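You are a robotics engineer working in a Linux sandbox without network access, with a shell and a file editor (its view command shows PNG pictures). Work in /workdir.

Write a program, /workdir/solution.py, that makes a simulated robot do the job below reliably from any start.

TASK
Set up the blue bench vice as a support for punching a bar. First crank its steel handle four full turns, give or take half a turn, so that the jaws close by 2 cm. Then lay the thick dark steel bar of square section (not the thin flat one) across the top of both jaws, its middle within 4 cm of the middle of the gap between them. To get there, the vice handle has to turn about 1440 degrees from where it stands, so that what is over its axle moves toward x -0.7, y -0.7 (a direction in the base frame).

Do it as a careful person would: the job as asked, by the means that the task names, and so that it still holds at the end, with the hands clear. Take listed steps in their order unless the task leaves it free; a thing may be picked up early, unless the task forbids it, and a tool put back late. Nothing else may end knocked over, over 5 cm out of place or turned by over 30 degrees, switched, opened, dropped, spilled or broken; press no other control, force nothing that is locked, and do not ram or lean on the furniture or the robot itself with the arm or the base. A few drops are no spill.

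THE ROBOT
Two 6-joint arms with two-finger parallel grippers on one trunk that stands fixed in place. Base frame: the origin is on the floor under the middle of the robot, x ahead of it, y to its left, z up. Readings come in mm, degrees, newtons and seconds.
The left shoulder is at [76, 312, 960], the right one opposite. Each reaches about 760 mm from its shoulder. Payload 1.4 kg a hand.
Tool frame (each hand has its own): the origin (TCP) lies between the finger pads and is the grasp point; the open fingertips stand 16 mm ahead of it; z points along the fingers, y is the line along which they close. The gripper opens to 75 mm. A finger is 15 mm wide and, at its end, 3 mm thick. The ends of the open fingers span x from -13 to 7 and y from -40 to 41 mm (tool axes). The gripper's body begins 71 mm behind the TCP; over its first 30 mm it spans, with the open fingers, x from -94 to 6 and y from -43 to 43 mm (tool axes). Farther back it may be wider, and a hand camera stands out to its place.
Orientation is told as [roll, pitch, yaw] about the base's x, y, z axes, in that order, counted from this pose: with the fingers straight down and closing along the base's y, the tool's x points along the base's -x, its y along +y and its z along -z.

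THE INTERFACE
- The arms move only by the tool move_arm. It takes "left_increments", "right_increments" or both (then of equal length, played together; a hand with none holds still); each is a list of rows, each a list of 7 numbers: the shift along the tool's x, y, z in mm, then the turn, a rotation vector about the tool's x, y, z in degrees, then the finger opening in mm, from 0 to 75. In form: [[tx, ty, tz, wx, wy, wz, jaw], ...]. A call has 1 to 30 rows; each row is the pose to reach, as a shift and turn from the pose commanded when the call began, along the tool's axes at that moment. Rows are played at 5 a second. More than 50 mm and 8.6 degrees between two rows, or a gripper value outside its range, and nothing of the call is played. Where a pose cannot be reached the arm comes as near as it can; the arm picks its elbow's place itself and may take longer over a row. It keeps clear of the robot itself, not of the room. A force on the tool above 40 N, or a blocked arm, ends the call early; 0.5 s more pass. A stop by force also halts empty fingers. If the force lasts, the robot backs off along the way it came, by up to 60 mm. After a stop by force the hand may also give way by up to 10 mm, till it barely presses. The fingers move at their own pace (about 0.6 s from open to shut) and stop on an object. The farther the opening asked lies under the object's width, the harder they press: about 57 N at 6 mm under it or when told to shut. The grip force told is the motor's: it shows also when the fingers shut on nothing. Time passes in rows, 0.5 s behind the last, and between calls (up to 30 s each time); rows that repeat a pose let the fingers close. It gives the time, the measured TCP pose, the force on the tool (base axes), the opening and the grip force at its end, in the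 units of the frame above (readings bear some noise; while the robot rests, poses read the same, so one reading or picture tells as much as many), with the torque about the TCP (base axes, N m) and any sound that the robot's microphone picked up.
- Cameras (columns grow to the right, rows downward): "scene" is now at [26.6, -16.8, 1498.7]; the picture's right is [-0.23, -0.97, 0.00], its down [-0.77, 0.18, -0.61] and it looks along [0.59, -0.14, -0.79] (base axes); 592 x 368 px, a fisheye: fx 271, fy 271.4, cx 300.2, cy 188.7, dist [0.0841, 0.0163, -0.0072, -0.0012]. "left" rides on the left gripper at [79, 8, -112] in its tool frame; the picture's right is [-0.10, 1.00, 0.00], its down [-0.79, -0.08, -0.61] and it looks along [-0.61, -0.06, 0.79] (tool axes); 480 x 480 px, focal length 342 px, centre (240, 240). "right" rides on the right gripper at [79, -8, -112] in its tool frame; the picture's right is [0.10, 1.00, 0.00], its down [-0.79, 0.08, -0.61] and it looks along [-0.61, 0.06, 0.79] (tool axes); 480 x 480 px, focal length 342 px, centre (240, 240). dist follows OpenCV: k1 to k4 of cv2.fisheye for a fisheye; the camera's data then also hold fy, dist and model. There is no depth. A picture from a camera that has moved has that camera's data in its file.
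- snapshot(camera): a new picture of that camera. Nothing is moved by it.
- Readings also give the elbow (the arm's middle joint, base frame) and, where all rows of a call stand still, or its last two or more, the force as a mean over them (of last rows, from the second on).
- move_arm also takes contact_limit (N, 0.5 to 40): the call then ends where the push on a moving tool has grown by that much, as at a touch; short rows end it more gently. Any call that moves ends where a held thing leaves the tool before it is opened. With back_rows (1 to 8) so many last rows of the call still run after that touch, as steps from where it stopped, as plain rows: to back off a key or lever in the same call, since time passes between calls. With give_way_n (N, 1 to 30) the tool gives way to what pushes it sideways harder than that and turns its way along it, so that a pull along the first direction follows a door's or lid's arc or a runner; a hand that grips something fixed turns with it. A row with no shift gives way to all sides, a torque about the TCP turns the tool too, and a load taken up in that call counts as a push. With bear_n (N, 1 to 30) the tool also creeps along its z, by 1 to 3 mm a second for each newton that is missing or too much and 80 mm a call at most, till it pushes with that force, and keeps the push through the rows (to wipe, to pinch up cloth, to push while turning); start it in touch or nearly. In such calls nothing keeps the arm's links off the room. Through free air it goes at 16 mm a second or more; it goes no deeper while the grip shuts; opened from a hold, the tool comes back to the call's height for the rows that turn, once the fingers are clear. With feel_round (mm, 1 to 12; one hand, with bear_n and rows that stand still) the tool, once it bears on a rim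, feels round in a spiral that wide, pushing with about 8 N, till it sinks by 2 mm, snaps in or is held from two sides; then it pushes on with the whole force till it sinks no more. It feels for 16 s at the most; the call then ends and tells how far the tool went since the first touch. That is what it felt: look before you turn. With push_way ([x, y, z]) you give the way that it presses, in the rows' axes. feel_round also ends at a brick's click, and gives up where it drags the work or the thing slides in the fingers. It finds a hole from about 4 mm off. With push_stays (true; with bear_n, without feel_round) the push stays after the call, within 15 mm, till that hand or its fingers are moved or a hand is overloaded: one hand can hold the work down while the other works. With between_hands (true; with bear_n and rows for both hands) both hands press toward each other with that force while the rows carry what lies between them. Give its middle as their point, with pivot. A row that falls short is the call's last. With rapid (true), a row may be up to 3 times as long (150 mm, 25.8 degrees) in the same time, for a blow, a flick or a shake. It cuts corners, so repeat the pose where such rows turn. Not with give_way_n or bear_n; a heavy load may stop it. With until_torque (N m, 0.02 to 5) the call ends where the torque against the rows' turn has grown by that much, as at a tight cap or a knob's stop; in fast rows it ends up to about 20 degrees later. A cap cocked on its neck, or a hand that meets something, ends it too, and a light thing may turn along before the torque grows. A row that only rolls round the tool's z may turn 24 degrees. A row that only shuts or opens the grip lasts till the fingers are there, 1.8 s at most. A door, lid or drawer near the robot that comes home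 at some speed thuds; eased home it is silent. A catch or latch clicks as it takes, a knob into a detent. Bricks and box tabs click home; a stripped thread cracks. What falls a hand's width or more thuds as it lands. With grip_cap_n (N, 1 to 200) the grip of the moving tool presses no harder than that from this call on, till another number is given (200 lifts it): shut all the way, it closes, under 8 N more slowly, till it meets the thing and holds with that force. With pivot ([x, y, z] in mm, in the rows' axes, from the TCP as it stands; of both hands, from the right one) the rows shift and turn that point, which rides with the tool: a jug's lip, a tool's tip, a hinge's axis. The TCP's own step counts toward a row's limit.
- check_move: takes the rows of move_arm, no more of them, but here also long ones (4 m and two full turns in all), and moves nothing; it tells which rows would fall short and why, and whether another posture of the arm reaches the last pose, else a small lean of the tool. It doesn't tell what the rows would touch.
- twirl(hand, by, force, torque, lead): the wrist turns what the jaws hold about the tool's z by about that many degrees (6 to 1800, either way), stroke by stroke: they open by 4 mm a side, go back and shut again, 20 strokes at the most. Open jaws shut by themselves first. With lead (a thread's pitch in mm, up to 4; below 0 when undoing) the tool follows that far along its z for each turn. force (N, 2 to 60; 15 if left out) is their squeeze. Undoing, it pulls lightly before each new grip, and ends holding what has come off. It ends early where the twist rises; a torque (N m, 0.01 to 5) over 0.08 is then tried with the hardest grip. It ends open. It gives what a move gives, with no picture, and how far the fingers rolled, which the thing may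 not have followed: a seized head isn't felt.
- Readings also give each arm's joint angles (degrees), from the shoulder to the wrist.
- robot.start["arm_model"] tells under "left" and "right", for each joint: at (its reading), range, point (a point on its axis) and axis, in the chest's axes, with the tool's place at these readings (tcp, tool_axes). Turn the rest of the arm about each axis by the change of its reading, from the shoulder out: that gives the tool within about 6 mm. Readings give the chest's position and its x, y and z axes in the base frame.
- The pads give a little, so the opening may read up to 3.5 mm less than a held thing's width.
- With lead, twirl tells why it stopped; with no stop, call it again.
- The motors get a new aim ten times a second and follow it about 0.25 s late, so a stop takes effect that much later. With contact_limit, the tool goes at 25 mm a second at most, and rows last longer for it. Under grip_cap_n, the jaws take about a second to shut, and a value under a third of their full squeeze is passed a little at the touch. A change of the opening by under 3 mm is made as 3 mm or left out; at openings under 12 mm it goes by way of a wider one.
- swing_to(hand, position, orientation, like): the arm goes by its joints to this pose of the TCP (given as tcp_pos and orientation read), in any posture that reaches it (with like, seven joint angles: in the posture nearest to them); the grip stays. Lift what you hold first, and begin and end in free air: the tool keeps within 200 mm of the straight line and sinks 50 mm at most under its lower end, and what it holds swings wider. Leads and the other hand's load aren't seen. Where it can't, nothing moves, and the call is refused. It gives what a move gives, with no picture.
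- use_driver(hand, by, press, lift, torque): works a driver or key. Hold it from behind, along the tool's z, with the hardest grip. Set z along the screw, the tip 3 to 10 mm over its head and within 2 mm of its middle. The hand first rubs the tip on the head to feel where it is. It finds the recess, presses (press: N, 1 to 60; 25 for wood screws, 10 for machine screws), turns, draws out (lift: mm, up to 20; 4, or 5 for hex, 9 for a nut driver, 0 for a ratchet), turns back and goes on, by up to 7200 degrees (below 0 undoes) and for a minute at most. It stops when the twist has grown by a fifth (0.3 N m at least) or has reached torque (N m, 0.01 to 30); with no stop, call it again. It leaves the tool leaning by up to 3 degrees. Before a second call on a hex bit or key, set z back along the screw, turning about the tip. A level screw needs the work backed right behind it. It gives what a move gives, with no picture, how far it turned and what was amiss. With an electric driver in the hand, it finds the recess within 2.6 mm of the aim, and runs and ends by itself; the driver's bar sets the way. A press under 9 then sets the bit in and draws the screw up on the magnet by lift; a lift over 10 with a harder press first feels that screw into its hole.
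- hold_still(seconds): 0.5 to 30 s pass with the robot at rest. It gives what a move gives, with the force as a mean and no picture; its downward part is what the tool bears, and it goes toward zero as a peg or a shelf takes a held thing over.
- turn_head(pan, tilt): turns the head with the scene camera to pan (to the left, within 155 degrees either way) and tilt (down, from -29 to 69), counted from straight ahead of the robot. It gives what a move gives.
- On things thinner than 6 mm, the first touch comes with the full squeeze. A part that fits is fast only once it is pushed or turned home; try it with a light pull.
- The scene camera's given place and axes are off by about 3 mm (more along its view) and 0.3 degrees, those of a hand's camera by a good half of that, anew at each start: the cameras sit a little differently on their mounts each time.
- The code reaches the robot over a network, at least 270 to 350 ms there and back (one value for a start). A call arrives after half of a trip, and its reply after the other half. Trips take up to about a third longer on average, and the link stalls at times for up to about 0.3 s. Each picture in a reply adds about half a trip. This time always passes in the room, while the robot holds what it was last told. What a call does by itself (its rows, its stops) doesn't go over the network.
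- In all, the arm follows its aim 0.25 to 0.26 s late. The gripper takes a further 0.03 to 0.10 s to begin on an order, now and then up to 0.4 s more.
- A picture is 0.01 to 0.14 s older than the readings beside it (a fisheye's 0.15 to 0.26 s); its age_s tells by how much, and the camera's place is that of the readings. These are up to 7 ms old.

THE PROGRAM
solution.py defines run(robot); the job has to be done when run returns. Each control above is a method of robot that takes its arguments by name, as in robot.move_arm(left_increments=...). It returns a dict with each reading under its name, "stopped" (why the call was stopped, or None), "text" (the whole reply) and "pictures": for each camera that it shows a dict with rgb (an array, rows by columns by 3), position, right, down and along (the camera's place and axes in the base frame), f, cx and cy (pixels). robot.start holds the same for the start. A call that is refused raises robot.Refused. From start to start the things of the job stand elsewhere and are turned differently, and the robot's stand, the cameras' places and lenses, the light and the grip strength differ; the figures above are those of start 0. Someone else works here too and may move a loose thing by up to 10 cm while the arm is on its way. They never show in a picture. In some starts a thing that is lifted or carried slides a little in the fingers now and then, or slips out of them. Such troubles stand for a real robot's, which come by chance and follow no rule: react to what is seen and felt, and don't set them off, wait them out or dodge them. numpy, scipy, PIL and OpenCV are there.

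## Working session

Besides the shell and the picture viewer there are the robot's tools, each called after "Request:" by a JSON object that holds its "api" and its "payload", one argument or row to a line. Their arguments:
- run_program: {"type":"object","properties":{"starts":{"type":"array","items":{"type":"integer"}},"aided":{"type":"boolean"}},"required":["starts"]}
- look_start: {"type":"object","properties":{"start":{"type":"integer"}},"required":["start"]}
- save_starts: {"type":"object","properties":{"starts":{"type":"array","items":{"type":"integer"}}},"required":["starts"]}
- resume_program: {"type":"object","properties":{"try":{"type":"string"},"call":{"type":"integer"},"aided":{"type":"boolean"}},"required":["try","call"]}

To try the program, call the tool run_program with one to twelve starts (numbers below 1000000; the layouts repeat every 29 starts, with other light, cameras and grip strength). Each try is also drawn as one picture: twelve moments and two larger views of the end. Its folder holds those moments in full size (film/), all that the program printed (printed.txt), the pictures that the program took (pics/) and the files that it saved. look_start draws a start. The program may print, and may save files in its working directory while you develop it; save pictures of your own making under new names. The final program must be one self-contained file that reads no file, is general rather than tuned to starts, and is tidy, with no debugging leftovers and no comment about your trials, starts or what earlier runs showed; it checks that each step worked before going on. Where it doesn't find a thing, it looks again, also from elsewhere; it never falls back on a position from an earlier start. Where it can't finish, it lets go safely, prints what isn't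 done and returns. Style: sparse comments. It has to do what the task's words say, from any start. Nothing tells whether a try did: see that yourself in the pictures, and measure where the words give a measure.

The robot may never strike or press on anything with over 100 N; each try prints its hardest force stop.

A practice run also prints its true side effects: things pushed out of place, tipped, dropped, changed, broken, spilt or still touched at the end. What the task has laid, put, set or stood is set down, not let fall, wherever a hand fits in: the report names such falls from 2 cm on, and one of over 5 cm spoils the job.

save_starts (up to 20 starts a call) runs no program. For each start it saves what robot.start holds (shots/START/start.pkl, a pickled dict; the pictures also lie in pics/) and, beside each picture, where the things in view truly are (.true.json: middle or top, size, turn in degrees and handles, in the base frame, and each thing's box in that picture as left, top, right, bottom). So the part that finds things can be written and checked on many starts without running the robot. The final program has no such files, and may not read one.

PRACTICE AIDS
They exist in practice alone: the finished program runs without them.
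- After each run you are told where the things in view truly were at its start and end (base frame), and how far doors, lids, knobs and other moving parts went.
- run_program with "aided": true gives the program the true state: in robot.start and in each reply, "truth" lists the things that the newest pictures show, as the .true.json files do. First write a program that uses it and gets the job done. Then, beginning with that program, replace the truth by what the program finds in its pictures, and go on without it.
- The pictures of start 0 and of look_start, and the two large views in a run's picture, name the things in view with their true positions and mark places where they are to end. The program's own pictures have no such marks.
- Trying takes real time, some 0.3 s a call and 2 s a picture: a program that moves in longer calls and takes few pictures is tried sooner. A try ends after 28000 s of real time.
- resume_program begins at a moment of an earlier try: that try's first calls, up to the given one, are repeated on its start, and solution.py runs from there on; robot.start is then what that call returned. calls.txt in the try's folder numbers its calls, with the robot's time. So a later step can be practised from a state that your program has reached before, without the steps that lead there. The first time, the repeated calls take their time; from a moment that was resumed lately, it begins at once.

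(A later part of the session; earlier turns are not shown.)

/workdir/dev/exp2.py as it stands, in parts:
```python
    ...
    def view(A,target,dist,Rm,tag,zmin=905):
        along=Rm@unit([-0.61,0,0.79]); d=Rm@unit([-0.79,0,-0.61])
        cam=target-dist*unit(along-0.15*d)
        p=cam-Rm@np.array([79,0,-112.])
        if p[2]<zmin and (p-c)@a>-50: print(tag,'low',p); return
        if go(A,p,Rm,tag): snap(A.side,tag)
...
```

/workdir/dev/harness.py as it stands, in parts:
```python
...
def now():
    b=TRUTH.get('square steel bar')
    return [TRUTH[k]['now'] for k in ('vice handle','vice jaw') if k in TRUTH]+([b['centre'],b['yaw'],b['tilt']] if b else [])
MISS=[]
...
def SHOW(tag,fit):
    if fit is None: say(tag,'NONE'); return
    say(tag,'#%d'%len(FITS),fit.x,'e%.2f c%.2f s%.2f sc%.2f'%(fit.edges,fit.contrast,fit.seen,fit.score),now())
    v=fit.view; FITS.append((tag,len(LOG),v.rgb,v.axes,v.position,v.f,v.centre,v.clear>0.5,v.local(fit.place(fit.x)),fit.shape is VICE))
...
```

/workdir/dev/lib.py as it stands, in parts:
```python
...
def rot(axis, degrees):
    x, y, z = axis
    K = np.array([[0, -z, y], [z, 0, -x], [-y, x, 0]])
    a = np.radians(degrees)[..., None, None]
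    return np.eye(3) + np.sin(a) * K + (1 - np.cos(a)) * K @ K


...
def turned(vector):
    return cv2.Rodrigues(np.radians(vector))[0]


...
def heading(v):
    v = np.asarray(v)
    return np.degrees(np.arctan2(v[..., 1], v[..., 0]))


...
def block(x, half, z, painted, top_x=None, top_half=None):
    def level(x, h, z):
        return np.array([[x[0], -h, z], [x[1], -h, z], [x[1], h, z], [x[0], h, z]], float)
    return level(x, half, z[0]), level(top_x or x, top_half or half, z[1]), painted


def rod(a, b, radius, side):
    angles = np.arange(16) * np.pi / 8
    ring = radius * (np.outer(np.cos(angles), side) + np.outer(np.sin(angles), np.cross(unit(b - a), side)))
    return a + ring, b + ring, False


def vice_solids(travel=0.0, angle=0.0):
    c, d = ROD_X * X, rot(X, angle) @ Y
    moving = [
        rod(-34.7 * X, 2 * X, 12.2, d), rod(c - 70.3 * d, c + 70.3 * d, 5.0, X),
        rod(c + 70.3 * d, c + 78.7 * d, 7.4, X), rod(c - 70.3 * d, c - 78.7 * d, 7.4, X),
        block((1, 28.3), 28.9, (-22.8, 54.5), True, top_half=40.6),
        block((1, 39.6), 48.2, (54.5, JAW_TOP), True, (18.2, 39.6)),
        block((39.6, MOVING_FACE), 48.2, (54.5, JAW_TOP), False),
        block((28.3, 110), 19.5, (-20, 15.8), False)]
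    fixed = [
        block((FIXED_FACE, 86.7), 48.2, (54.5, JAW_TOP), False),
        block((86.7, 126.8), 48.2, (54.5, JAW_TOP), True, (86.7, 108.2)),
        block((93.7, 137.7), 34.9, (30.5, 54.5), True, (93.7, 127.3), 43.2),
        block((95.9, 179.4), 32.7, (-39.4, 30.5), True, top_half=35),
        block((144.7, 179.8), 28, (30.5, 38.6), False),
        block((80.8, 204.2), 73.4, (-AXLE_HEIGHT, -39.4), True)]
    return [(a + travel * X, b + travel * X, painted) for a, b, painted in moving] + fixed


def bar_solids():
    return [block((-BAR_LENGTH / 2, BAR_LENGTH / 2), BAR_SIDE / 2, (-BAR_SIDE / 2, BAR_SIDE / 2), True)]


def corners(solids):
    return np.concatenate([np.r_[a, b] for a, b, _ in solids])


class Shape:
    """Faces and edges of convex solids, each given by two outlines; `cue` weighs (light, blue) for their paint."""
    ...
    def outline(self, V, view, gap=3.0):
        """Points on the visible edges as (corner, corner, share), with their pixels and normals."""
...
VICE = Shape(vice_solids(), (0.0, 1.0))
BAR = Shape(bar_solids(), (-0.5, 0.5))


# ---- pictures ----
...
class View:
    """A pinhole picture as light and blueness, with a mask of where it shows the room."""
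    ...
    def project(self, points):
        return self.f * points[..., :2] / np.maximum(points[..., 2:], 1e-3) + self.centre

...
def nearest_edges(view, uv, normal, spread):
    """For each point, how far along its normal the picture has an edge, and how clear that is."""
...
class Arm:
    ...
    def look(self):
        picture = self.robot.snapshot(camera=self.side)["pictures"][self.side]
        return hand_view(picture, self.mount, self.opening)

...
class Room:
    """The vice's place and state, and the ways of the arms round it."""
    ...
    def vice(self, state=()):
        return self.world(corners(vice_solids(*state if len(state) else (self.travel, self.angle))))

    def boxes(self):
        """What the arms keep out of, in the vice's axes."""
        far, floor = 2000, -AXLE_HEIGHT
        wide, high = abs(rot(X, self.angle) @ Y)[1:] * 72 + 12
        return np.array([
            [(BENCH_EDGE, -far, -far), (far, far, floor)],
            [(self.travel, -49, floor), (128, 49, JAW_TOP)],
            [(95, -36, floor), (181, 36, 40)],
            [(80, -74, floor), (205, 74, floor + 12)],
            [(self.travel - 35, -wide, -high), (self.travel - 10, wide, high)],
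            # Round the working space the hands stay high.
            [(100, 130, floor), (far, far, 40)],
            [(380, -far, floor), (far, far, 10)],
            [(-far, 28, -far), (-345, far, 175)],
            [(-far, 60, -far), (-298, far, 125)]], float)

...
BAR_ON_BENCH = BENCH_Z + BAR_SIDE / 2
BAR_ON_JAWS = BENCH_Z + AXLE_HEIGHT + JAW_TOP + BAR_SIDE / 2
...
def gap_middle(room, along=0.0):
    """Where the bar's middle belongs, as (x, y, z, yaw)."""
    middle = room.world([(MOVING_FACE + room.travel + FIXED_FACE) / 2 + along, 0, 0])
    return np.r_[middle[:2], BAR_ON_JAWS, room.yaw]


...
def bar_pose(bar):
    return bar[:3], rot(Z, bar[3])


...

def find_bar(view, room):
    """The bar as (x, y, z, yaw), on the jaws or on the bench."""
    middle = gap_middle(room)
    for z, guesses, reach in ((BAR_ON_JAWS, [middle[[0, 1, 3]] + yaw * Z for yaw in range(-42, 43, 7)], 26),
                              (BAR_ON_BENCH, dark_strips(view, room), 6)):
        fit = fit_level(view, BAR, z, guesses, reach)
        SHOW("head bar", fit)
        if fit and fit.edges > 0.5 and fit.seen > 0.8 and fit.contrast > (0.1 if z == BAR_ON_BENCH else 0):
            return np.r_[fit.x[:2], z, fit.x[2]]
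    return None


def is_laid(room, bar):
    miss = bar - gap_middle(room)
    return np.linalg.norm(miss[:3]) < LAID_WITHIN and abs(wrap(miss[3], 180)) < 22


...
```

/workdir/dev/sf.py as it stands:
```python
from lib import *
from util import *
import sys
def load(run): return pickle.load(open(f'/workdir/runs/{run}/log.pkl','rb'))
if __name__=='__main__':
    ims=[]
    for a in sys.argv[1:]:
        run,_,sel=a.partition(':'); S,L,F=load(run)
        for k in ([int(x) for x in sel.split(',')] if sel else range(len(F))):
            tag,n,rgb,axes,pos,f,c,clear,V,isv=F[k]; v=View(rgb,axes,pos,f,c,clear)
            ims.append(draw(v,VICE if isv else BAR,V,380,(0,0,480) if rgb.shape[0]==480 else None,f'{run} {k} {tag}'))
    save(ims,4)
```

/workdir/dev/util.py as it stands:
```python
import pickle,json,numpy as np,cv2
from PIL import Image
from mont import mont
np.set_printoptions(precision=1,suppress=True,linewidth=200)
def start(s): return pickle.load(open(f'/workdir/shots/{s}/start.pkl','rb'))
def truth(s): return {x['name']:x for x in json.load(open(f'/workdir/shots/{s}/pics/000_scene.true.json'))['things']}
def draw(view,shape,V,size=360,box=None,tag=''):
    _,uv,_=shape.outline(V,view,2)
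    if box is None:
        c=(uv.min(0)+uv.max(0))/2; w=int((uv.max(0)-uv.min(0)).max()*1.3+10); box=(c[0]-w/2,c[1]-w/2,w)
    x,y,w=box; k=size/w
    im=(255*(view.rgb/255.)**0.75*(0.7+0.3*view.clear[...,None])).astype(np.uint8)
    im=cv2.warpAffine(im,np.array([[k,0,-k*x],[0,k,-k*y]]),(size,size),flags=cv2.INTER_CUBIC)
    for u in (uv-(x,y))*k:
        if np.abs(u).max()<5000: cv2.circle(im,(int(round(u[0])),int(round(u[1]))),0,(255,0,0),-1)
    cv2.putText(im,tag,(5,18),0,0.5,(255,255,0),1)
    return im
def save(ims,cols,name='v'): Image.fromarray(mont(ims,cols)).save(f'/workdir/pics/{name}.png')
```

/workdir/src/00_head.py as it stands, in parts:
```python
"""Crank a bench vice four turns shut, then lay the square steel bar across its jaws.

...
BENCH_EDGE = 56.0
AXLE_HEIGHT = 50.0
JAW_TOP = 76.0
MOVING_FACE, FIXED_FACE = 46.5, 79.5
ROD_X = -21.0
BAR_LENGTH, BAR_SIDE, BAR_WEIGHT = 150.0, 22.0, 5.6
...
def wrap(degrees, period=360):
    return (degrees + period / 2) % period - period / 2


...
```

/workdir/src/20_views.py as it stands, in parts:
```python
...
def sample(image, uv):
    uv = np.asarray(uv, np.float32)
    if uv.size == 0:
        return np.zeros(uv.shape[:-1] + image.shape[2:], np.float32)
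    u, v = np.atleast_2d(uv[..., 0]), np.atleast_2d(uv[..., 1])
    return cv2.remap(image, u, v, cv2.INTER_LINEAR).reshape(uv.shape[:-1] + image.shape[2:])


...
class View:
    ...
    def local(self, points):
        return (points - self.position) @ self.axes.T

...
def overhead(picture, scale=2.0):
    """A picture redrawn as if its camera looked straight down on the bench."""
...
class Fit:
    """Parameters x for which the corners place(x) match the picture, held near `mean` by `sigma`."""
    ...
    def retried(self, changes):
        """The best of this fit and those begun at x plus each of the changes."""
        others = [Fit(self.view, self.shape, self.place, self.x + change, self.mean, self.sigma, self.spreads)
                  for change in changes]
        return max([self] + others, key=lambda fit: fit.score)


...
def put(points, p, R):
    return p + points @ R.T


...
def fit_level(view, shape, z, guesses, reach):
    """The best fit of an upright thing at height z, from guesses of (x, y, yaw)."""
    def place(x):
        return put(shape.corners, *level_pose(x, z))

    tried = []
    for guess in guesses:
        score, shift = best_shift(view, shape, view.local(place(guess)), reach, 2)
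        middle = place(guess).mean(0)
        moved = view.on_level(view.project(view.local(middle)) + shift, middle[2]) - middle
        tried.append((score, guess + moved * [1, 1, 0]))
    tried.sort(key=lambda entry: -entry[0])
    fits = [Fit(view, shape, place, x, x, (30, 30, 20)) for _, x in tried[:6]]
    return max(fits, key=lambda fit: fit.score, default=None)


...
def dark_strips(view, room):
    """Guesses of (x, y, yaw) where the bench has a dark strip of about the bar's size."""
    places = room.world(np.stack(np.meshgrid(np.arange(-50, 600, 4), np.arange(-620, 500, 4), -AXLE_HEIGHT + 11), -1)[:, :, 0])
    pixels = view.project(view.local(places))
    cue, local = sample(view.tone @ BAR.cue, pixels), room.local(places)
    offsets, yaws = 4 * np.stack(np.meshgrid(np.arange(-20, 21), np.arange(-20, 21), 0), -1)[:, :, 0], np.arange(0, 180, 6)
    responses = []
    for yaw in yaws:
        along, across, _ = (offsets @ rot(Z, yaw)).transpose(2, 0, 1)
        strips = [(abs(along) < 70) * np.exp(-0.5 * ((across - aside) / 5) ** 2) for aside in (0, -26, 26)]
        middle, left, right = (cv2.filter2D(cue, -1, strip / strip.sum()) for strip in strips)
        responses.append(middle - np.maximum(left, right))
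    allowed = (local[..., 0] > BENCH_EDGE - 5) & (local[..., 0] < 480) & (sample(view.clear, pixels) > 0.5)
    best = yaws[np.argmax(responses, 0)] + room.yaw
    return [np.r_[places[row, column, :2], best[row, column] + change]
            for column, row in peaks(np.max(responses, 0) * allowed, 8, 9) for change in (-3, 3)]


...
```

View /workdir/pics/v.png

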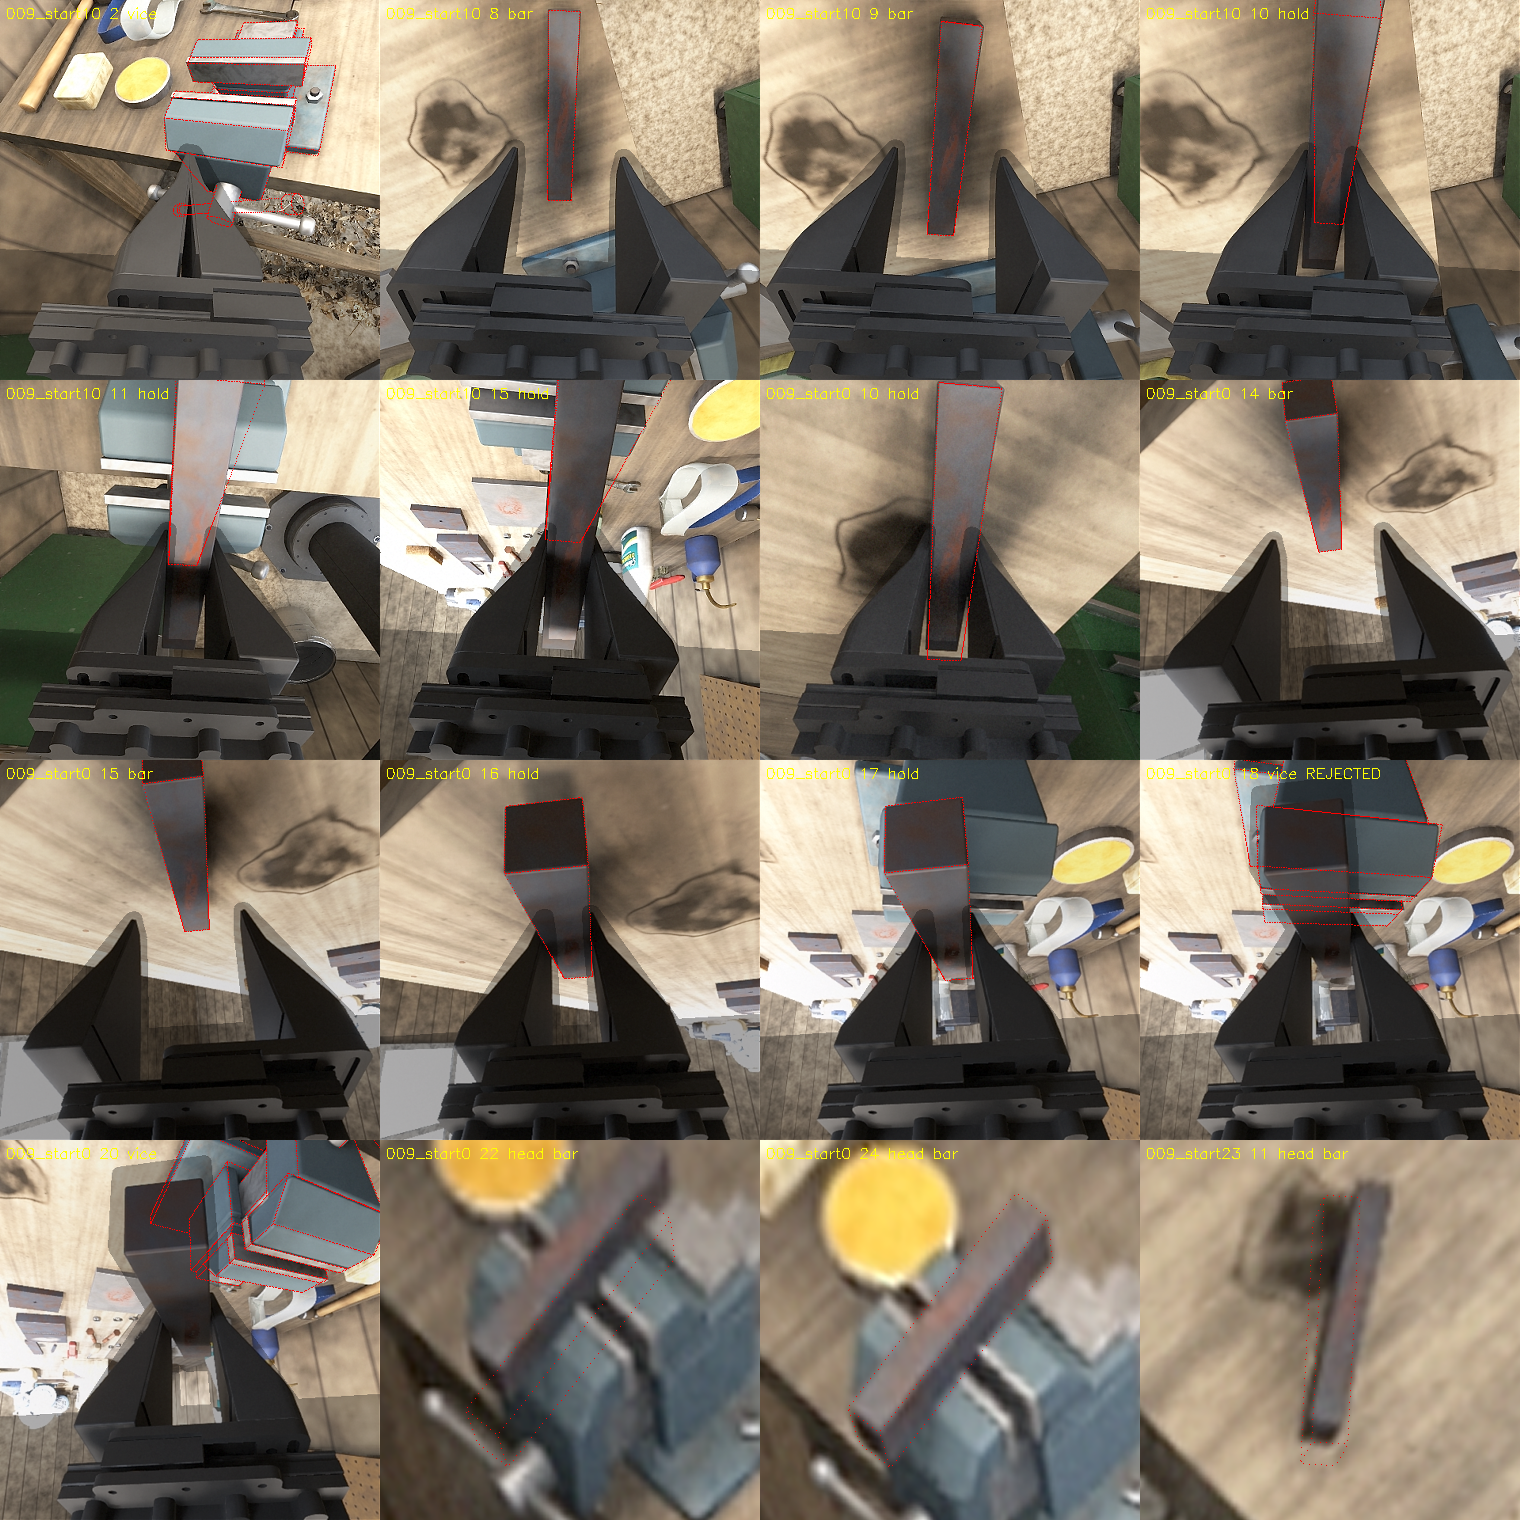

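```bash
cd /workdir/dev; cat > ba2.py <<'E'
from sf import *
import lib, glob
# parametric vice model, refined on hand pictures with known travel/angle
names='hub0 hubr rodx rodh rodr knob knobr m0 m1 mh mb mt0 mth jh jt0 mp mf sh sb st ff fp fb ft n0 n1 nh nz nt nth b0 b1 bh bz bth a0 a1 ah az p0 p1 ph'.split()
P0=np.array([-34.7,12.2,-21,70.3,5,78.7,7.4,1,28.3,28.9,-22.8,54.5,40.6,48.2,18.2,39.6,46.5,19.5,-20,15.8,79.5,86.7,126.8,108.2,93.7,137.7,34.9,30.5,127.3,43.2,95.9,179.4,32.7,-39.4,35,144.7,179.8,28,38.6,80.8,204.2,73.4])
TOP=78.
def solids(P,travel,angle):
    g=type('G',(),dict(zip(names,P))); c,d=g.rodx*X,rot(X,angle)@Y
    moving=[rod(g.hub0*X,2*X,g.hubr,d),rod(c-g.rodh*d,c+g.rodh*d,g.rodr,X),rod(c+g.rodh*d,c+g.knob*d,g.knobr,X),rod(c-g.rodh*d,c-g.knob*d,g.knobr,X),
      block((g.m0,g.m1),g.mh,(g.mb,g.mt0),True,top_half=g.mth),block((g.m0,g.mp),g.jh,(g.mt0,TOP),True,(g.jt0,g.mp)),block((g.mp,g.mf),g.jh,(g.mt0,TOP),False),block((g.m1,110),g.sh,(g.sb,g.st),False)]
    fixed=[block((g.ff,g.fp),g.jh,(g.mt0,TOP),False),block((g.fp,g.fb),g.jh,(g.mt0,TOP),True,(g.fp,g.ft)),block((g.n0,g.n1),g.nh,(g.nz,g.mt0),True,(g.n0,g.nt),g.nth),
      block((g.b0,g.b1),g.bh,(g.bz,g.nz),True,top_half=g.bth),block((g.a0,g.a1),g.ah,(g.nz,g.az),False),block((g.p0,g.p1),g.ph,(-50,g.bz),True)]
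    return [(a+travel*X,b+travel*X,p) for a,b,p in moving]+fixed
P=P0*1.02; P[names.index('rodx')]=-21
data=[]
for run in sys.argv[1:]:
    S,L,F=load(run)
    for tag,n,rgb,axes,pos,f,c,clear,V,isv in F:
        if not isv: continue
        tr={}
        for nm,kw,r in L[:n]:
            if nm!='miss':
                for t in r.get('truth',[]): tr[t['name']]=t
        st=(tr['vice jaw']['now'],tr['vice handle']['now']); v=View(rgb,axes,pos,f,c,clear)
        M=corners(solids(P0,*st))[128:]; W=V[128:]
        Rr=Rotation.align_vectors(W-W.mean(0),M-M.mean(0))[0].as_matrix(); t=W.mean(0)-Rr@M.mean(0)
        if np.abs(M@Rr.T+t-W).max()>3: continue
        if tag.startswith('head'):
            h=tr['vice handle']; piv=np.array(h['pivot']); ax=rot(Z,heading(h['axis'])); piv=piv-ax[:,0]*0
            continue
        data.append([v,st,Rr,t*1.02])
print(len(data))
K=len(P)
for it,spread in enumerate((4,3,2,2,1.5,1.5,1,1,1,1)):
    H=np.diag(np.ones(K)/2.0**2); g=(P0*1.02-P)/2.0**2; H[7,7]+=100; g[7]+=100*(1-P[7]); back=[]; sc=[]
    for d in data:
        v,st,Rr,t=d
        def place(x): return corners(solids(P+x[6:],*st))@(turned(x[:3])@Rr).T+t+x[3:6]
        x0=np.zeros(6+K); (i,j,s),uv,nm=VICE.outline(place(x0),v)
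        off,w,cl=nearest_edges(v,uv,nm,spread); sc.append((w*np.exp(-.5*(off/1.2)**2))[cl].mean()); w=0.05*w/(1+(off/spread)**2)**2
        J=np.array([((v.project(V[i]+s*(V[j]-V[i]))-uv)*nm).sum(1)/.01 for V in (place(e) for e in .01*np.eye(6+K))])
        A=J*w@J.T; b=J@(w*off); Ai=np.linalg.inv(A[:6,:6]+1e-4*np.eye(6))
        H+=A[6:,6:]-A[6:,:6]@Ai@A[:6,6:]; g+=b[6:]-A[6:,:6]@Ai@b[:6]; back.append((Ai,b[:6],A[:6,6:]))
    dP=np.linalg.solve(H,g); P=P+dP
    for d,(Ai,b,C) in zip(data,back):
        x=Ai@(b-C@dP); d[2]=turned(x[:3])@d[2]; d[3]=d[3]+x[3:6]
    print(it,np.mean(sc).round(3))
print(' '.join('%s %.1f(%.1f)'%(n,p,q) for n,p,q in zip(names,P,P0)))
save([draw(d[0],VICE,corners(solids(P,*d[1]))@d[2].T+d[3],480,(0,0,480)) for d in data[:12:2]],3)
E
python ba2.py 009_start0 009_start23 009_start10 008_start2
```

```text
28
0 0.63
1 0.699
2 0.72
3 0.727
4 0.729
5 0.731
6 0.732
7 0.732
8 0.733
9 0.733
hub0 -33.9(-34.7) hubr 13.1(12.2) rodx -20.5(-21.0) rodh 71.9(70.3) rodr 4.9(5.0) knob 80.6(78.7) knobr 7.7(7.4) m0 1.0(1.0) m1 30.8(28.3) mh 28.9(28.9) mb -22.4(-22.8) mt0 55.4(54.5) mth 39.4(40.6) jh 49.7(48.2) jt0 19.8(18.2) mp 40.8(39.6) mf 47.6(46.5) sh 19.3(19.5) sb -21.3(-20.0) st 16.2(15.8) ff 81.0(79.5) fp 87.8(86.7) fb 129.1(126.8) ft 109.7(108.2) n0 95.7(93.7) n1 140.5(137.7) nh 35.3(34.9) nz 30.8(30.5) nt 130.6(127.3) nth 43.7(43.2) b0 95.8(95.9) b1 184.0(179.4) bh 33.5(32.7) bz -40.1(-39.4) bth 34.1(35.0) a0 147.9(144.7) a1 182.3(179.8) ah 27.9(28.0) az 39.5(38.6) p0 81.8(80.8) p1 208.6(204.2) ph 74.8(73.4)
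```

View /workdir/pics/v.png

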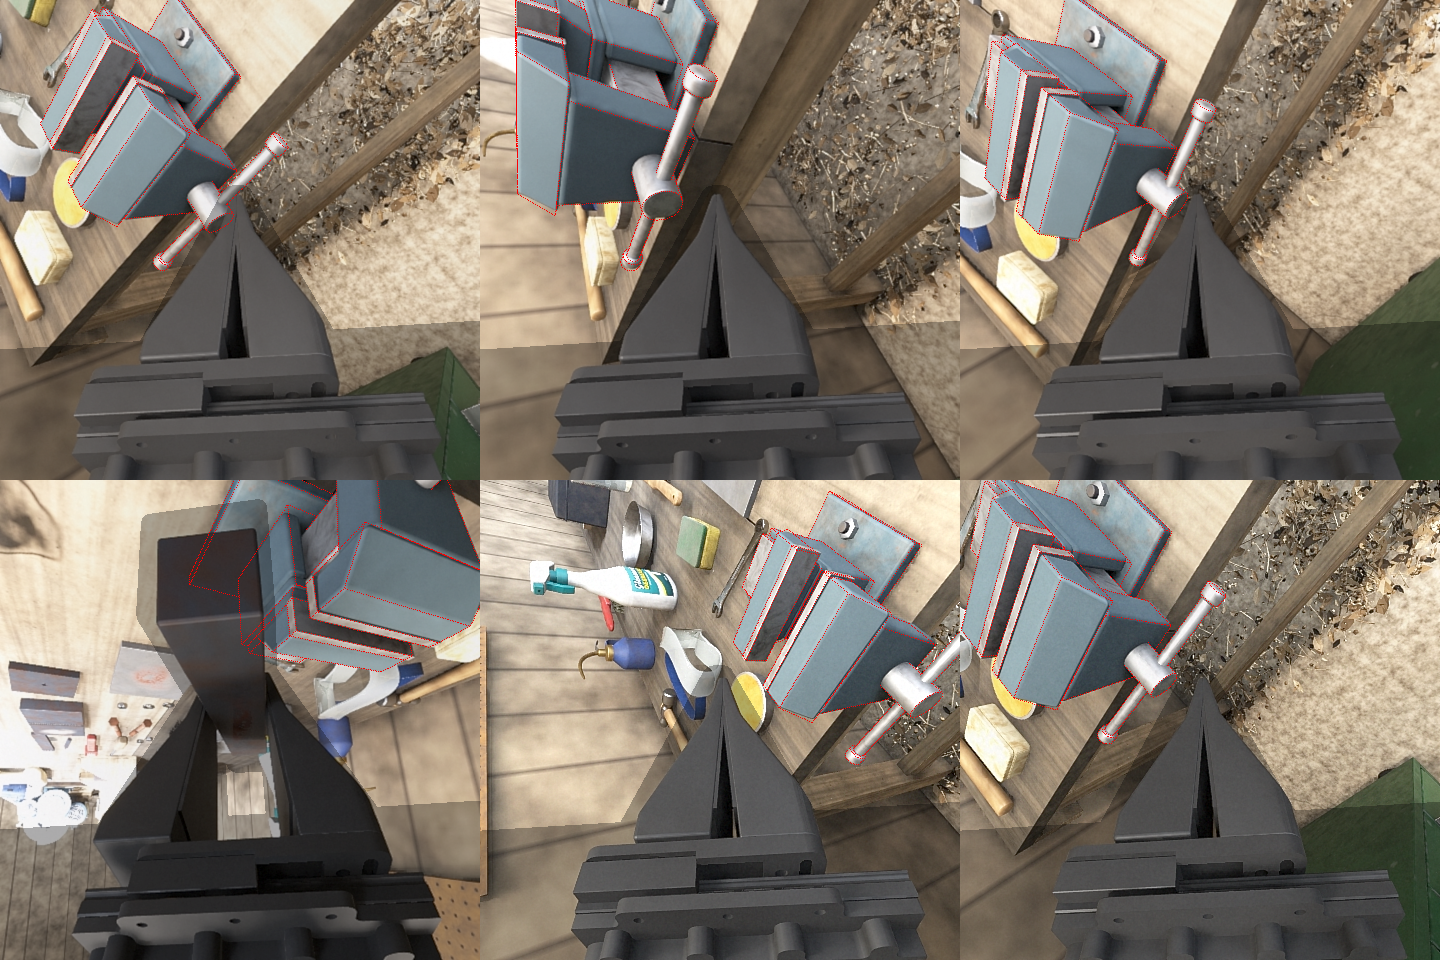

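```bash
cd /workdir; python - <<'E'
p='src/00_head.py'; s=open(p).read()
s=s.replace("JAW_TOP = 76.0","JAW_TOP = 78.0").replace("MOVING_FACE, FIXED_FACE = 46.5, 79.5","MOVING_FACE, FIXED_FACE = 47.6, 81.0").replace("ROD_X = -21.0","ROD_X = -20.5")
open(p,'w').write(s)
p='src/10_shapes.py'; s=open(p).read()
old=s[s.index("    moving = ["):s.index("    return [(a + travel")]
s=s.replace(old,'''    moving = [
        rod(-33.9 * X, 2 * X, 13.1, d), rod(c - 71.9 * d, c + 71.9 * d, 4.9, X),
        rod(c + 71.9 * d, c + 80.6 * d, 7.7, X), rod(c - 71.9 * d, c - 80.6 * d, 7.7, X),
        block((1, 30.8), 28.9, (-22.4, 55.4), True, top_half=39.4),
        block((1, 40.8), 49.7, (55.4, JAW_TOP), True, (19.8, 40.8)),
        block((40.8, MOVING_FACE), 49.7, (55.4, JAW_TOP), False),
        block((30.8, 110), 19.3, (-21.3, 16.2), False)]
    fixed = [
        block((FIXED_FACE, 87.8), 49.7, (55.4, JAW_TOP), False),
        block((87.8, 129.1), 49.7, (55.4, JAW_TOP), True, (87.8, 109.7)),
        block((95.7, 140.5), 35.3, (30.8, 55.4), True, (95.7, 130.6), 43.7),
        block((95.8, 184), 33.5, (-40.1, 30.8), True, top_half=34.1),
        block((147.9, 182.3), 27.9, (30.8, 39.5), False),
        block((81.8, 208.6), 74.8, (-AXLE_HEIGHT, -40.1), True)]
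''')
open(p,'w').write(s)
p='src/40_arm.py'; s=open(p).read()
s=s.replace("[(self.travel, -49, floor), (128, 49, JAW_TOP)]","[(self.travel, -50, floor), (130, 50, JAW_TOP)]").replace("(181, 36, 40)","(184, 36, 40)").replace("[(80, -74, floor), (205, 74, floor + 12)]","[(81, -75, floor), (209, 75, floor + 12)]").replace("* 72 + 12","* 73 + 12")
open(p,'w').write(s)
E
bash dev/build.sh; cd dev; cat > t_head.py <<'E'
from sf import *
import lib,glob,time,os
lib.SHOW=lambda t,f:LAST.append(f); LAST=[]
def cases(runs,shots):
    for run in runs:
        S,L,F=load(run); tr={}
        if 'truth' not in S: continue
        for t in S['truth']: tr[t['name']]=t
        h=tr['vice handle']; room=(*h['pivot'][:2],heading(h['axis']))
        for k,(nm,kw,r) in enumerate(L):
            if nm=='miss': continue
            for t in r.get('truth',[]): tr[t['name']]=t
            if nm=='snapshot' and kw['camera']=='scene':
                yield f'{run}.{k}',r['pictures']['scene'],room,tr['vice jaw']['now'],dict(tr['square steel bar'])
    for s in shots:
        T=truth(s); h=T['vice handle']
        if 'square steel bar' in T: yield f's{s}',start(s)['pictures']['scene'],(*h['pivot'][:2],heading(h['axis'])),0,T['square steel bar']
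if __name__=='__main__':
    runs=[os.path.basename(r) for a in sys.argv[1:] if a!='s' for r in sorted(glob.glob('../runs/'+a))]
    ims=[]
    for name,pic,rm,travel,b in cases(runs,range(40) if 's' in sys.argv else []):
        room=Room(*rm); room.travel=travel; v=overhead(pic); LAST.clear(); t0=time.time()
        bar=find_bar(v,room); true=np.r_[b['centre'],b['yaw']]
        ref=fit_level(v,BAR,true[2],[true[[0,1,3]]],6)
        err=None if bar is None else np.r_[bar[:3]-true[:3],wrap(bar[3]-true[3],180)]
        bad=err is None or np.abs(err).max()>12
        print('BAD' if bad else '   ',name,err,' '.join('e%.2f c%.2f'%(f.edges,f.contrast) for f in LAST if f),'| true e%.2f c%.2f'%(ref.edges,ref.contrast),'%.1fs'%(time.time()-t0))
        if bad: ims.append(draw(v,BAR,v.local(put(BAR.corners,*bar_pose(true))),200,None,name))
    if ims: save(ims[:42],7)
E
python - <<'E'
p='../src/60_bar.py'; s=open(p).read()
old=s[s.index("def find_bar"):s.index("def is_laid")]
s=s.replace(old,'''def find_bar(view, room):
    """The bar as (x, y, z, yaw), on the jaws or on the bench."""
    middle, found = gap_middle(room)[[0, 1, 3]], []
    on_jaws = [middle + room.axes @ [0, aside, yaw] for aside, yaw in product((-36, -12, 12, 36), range(-42, 43, 6))]
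    for shape, z, guesses in ((BAR_EDGES, BAR_ON_JAWS, on_jaws), (BAR, BAR_ON_BENCH, dark_strips(view, room))):
        fit = fit_level(view, shape, z, guesses, 12)
        SHOW("head bar", fit)
        if fit and fit.edges > 0.55 and fit.seen > 0.8 and (shape is BAR_EDGES or fit.contrast > 0.1):
            found.append((fit.edges, np.r_[fit.x[:2], z, fit.x[2]]))
    return max(found, key=lambda entry: entry[0], default=(0, None))[1]


''')
open(p,'w').write(s)
p='../src/10_shapes.py'; s=open(p).read()
s=s.replace("BAR = Shape(bar_solids(), (-0.5, 0.5))\n","BAR = Shape(bar_solids(), (-0.5, 0.5))\nBAR_EDGES = Shape(bar_solids(), (0.0, 0.0))\n")
open(p,'w').write(s)
p='../src/20_views.py'; s=open(p).read()
s=s.replace('''    fits = [Fit(view, shape, place, x, x, (30, 30, 20)) for _, x in tried[:6]]
    return max(fits, key=lambda fit: fit.score, default=None)''','''    fits = sorted((Fit(view, shape, place, x, x, (30, 30, 20)) for _, x in tried[:12]), key=lambda fit: -fit.score)
    nudges = np.array([(10, 0, 0), (20, 0, 0), (0, 7, 0), (0, 14, 0), (0, 4, 5), (0, -4, 5)])
    fits = [fit.retried(np.r_[nudges, -nudges] @ rot(Z, fit.x[2]).T) for fit in fits[:3]]
    return max(fits, key=lambda fit: fit.score, default=None)''')
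s=s.replace('''    allowed = (local[..., 0] > BENCH_EDGE - 5) & (local[..., 0] < 480) & (sample(view.clear, pixels) > 0.5)''','''    beside = view.clear.copy()
    cv2.fillConvexPoly(beside, cv2.convexHull(view.project(view.local(room.vice())).astype(np.int32)), 0)
    allowed = (local[..., 0] > BENCH_EDGE - 5) & (local[..., 0] < 480) & (sample(beside, pixels) > 0.5)''')
s=s.replace("responses.append(middle - np.maximum(left, right))","responses.append(middle - 0.7 * np.maximum(left, right) - 0.3 * np.minimum(left, right))")
open(p,'w').write(s)
E
bash build.sh; python t_head.py '008*' '009*' s
```

```text
    008_start10.3 [ 6.   1.2  0.  -0.1] e0.44 c0.00 e0.91 c0.27 | true e0.91 c0.27 1.8s
    008_start2.3 [-3.9 -4.1  0.  -0.7] e0.37 c0.00 e0.84 c0.27 | true e0.84 c0.27 1.7s
    008_start2.85 [-3.8 -4.2  0.  -0.7] e0.35 c0.00 e0.83 c0.27 | true e0.83 c0.27 1.4s
    008_start23.3 [ 0.8  5.6  0.  -0.7] e0.45 c0.00 e0.77 c0.27 | true e0.77 c0.27 1.7s
    008_start27.3 [-10.1   8.1   0.    0.3] e0.41 c0.00 e0.72 c0.30 | true e0.82 c0.30 1.3s
    009_start0.3 [-0.4  2.6  0.   0.1] e0.37 c0.00 e0.81 c0.31 | true e0.81 c0.31 1.2s
    009_start0.73 [-0.4  2.7  0.   0.2] e0.39 c0.00 e0.81 c0.30 | true e0.81 c0.30 1.3s
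    009_start0.101 [-0.3  3.   0.   0.5] e0.40 c0.00 e0.83 c0.28 | true e0.83 c0.28 1.3s
    009_start0.130 [-0.5  4.2  0.   0.2] e0.66 c0.00 e0.45 c0.37 | true e0.65 c0.07 1.7s
    009_start0.132 [0.5 4.9 0.  0. ] e0.70 c0.00 e0.45 c0.29 | true e0.70 c0.09 1.7s
    009_start10.3 [ 6.   1.2  0.  -0.1] e0.43 c0.00 e0.91 c0.27 | true e0.91 c0.27 1.3s
    009_start10.72 [ 6.   1.3  0.  -0.1] e0.45 c0.00 e0.90 c0.28 | true e0.90 c0.28 1.3s
BAD 009_start10.113 None e0.37 c0.00 e0.49 c0.26 | true e0.55 c0.07 1.5s
BAD 009_start10.115 [-329.4 -101.3   -6.    -8.1] e0.41 c0.00 e0.58 c0.44 | true e0.51 c0.09 1.3s
    009_start23.3 [ 0.8  5.6  0.  -0.7] e0.45 c0.00 e0.77 c0.27 | true e0.77 c0.27 1.3s
    009_start23.73 [ 1.   5.5  0.  -0.7] e0.40 c0.00 e0.76 c0.27 | true e0.76 c0.27 1.2s
    009_start23.75 [ 1.7  3.6  0.  -0.8] e0.46 c0.00 e0.77 c0.26 | true e0.77 c0.26 1.2s
    009_start23.79 [-0.7  5.6  0.  -0.1] e0.45 c0.00 e0.79 c0.26 | true e0.79 c0.26 1.3s
    009_start23.83 [ 1.4  5.7  0.  -0.6] e0.39 c0.00 e0.79 c0.27 | true e0.79 c0.27 1.4s
BAD s0 None e0.42 c0.00 e0.50 c0.41 | true e0.33 c0.09 1.9s
BAD s1 None e0.41 c0.00 e0.49 c0.46 | true e0.81 c0.25 2.0s
BAD s2 [ 159.4 -259.     0.   -76.4] e0.37 c0.00 e0.59 c0.67 | true e0.52 c0.00 1.8s
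BAD s3 None e0.42 c0.00 e0.53 c0.44 | true e0.33 c0.63 1.3s
BAD s4 None e0.43 c0.00 e0.54 c0.46 | true e0.32 c0.07 1.2s
BAD s5 None e0.42 c0.00 e0.53 c0.46 | true e0.34 c0.09 1.2s
BAD s6 None e0.39 c0.00 e0.48 c0.38 | true e0.41 c0.32 1.3s
BAD s7 None e0.37 c0.00 e0.52 c0.34 | true e0.49 c0.04 1.2s
BAD s8 None e0.37 c0.00 e0.48 c0.47 | true e0.50 c-0.02 1.3s
BAD s9 None e0.41 c0.00 e0.54 c0.28 | true e0.32 c0.10 1.9s
    s10 [ 7.3 -0.6  0.  -0.2] e0.40 c0.00 e0.90 c0.27 | true e0.90 c0.27 2.0s
BAD s11 [ -1.  113.9   0.   74. ] e0.31 c0.00 e0.62 c0.41 | true e0.26 c0.19 1.9s
BAD s12 None e0.35 c0.00 e0.43 c0.39 | true e0.40 c0.22 2.0s
BAD s13 [ 34.6 186.2   0.   -2.5] e0.36 c0.00 e0.60 c0.40 | true e0.46 c0.22 1.9s
BAD s14 None e0.38 c0.00 e0.52 c0.45 | true e0.74 c0.19 1.7s
BAD s15 None e0.40 c0.00 e0.52 c0.18 | true e0.37 c-0.00 1.7s
BAD s16 None e0.41 c0.00 e0.53 c0.44 | true e0.40 c0.13 1.7s
BAD s17 [-62.2  23.4   0.    9.7] e0.36 c0.00 e0.65 c0.61 | true e0.48 c0.24 1.3s
BAD s18 None e0.41 c0.00 e0.47 c0.42 | true e0.47 c0.15 1.2s
BAD s19 None e0.40 c0.00 e0.47 c0.44 | true e0.39 c0.05 1.2s
BAD s20 None e0.43 c0.00 e0.46 c0.59 | true e0.51 c-0.06 1.2s
BAD s21 None e0.36 c0.00 e0.52 c0.47 | true e0.47 c0.14 1.2s
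BAD s22 None e0.39 c0.00 e0.47 c0.78 | true e0.36 c0.19 1.3s
BAD s23 [-92.9 -89.3   0.    7. ] e0.47 c0.00 e0.58 c0.25 | true e0.58 c0.06 1.2s
BAD s24 None e0.39 c0.00 e0.41 c0.32 | true e0.14 c-0.01 1.2s
BAD s25 None e0.41 c0.00 e0.51 c0.32 | true e0.34 c0.10 1.6s
BAD s26 None e0.39 c0.00 e0.45 c0.30 | true e0.65 c0.34 1.9s
BAD s27 [212.5 556.5   0.   48.3] e0.53 c0.00 e0.55 c0.30 | true e0.78 c0.30 1.5s
BAD s28 None e0.38 c0.00 e0.44 c0.44 | true e0.39 c0.11 2.0s
    s29 [ 9.1 -0.5  0.   0.2] e0.45 c0.00 e0.66 c0.28 | true e0.66 c0.28 1.4s
BAD s30 [-76.7 -16.5   0.   28.4] e0.40 c0.00 e0.64 c0.29 | true e0.72 c0.24 1.2s
BAD s31 None e0.38 c0.00 e0.46 c0.49 | true e0.29 c-0.04 2.0s
BAD s32 None e0.39 c0.00 e0.46 c0.79 | true e0.35 c0.12 2.0s
BAD s33 None e0.36 c0.00 e0.47 c0.73 | true e0.28 c0.13 1.9s
BAD s34 None e0.42 c0.00 e0.50 c0.34 | true e0.42 c0.12 1.2s
BAD s35 [ 298.5 -228.5    0.    43.2] e0.37 c0.00 e0.56 c0.56 | true e0.41 c0.01 1.2s
BAD s36 None e0.38 c0.00 e0.54 c0.42 | true e0.47 c-0.07 1.2s
BAD s37 None e0.41 c0.00 e0.45 c0.44 | true e0.45 c0.25 1.5s
BAD s38 [-48.4 -87.1   0.  -65.7] e0.42 c0.00 e0.55 c0.42 | true e0.55 c0.21 1.2s
BAD s39 [  96.1 -135.9    0.    25.3] e0.40 c0.00 e0.56 c0.57 | true e0.88 c0.25 2.1s
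```

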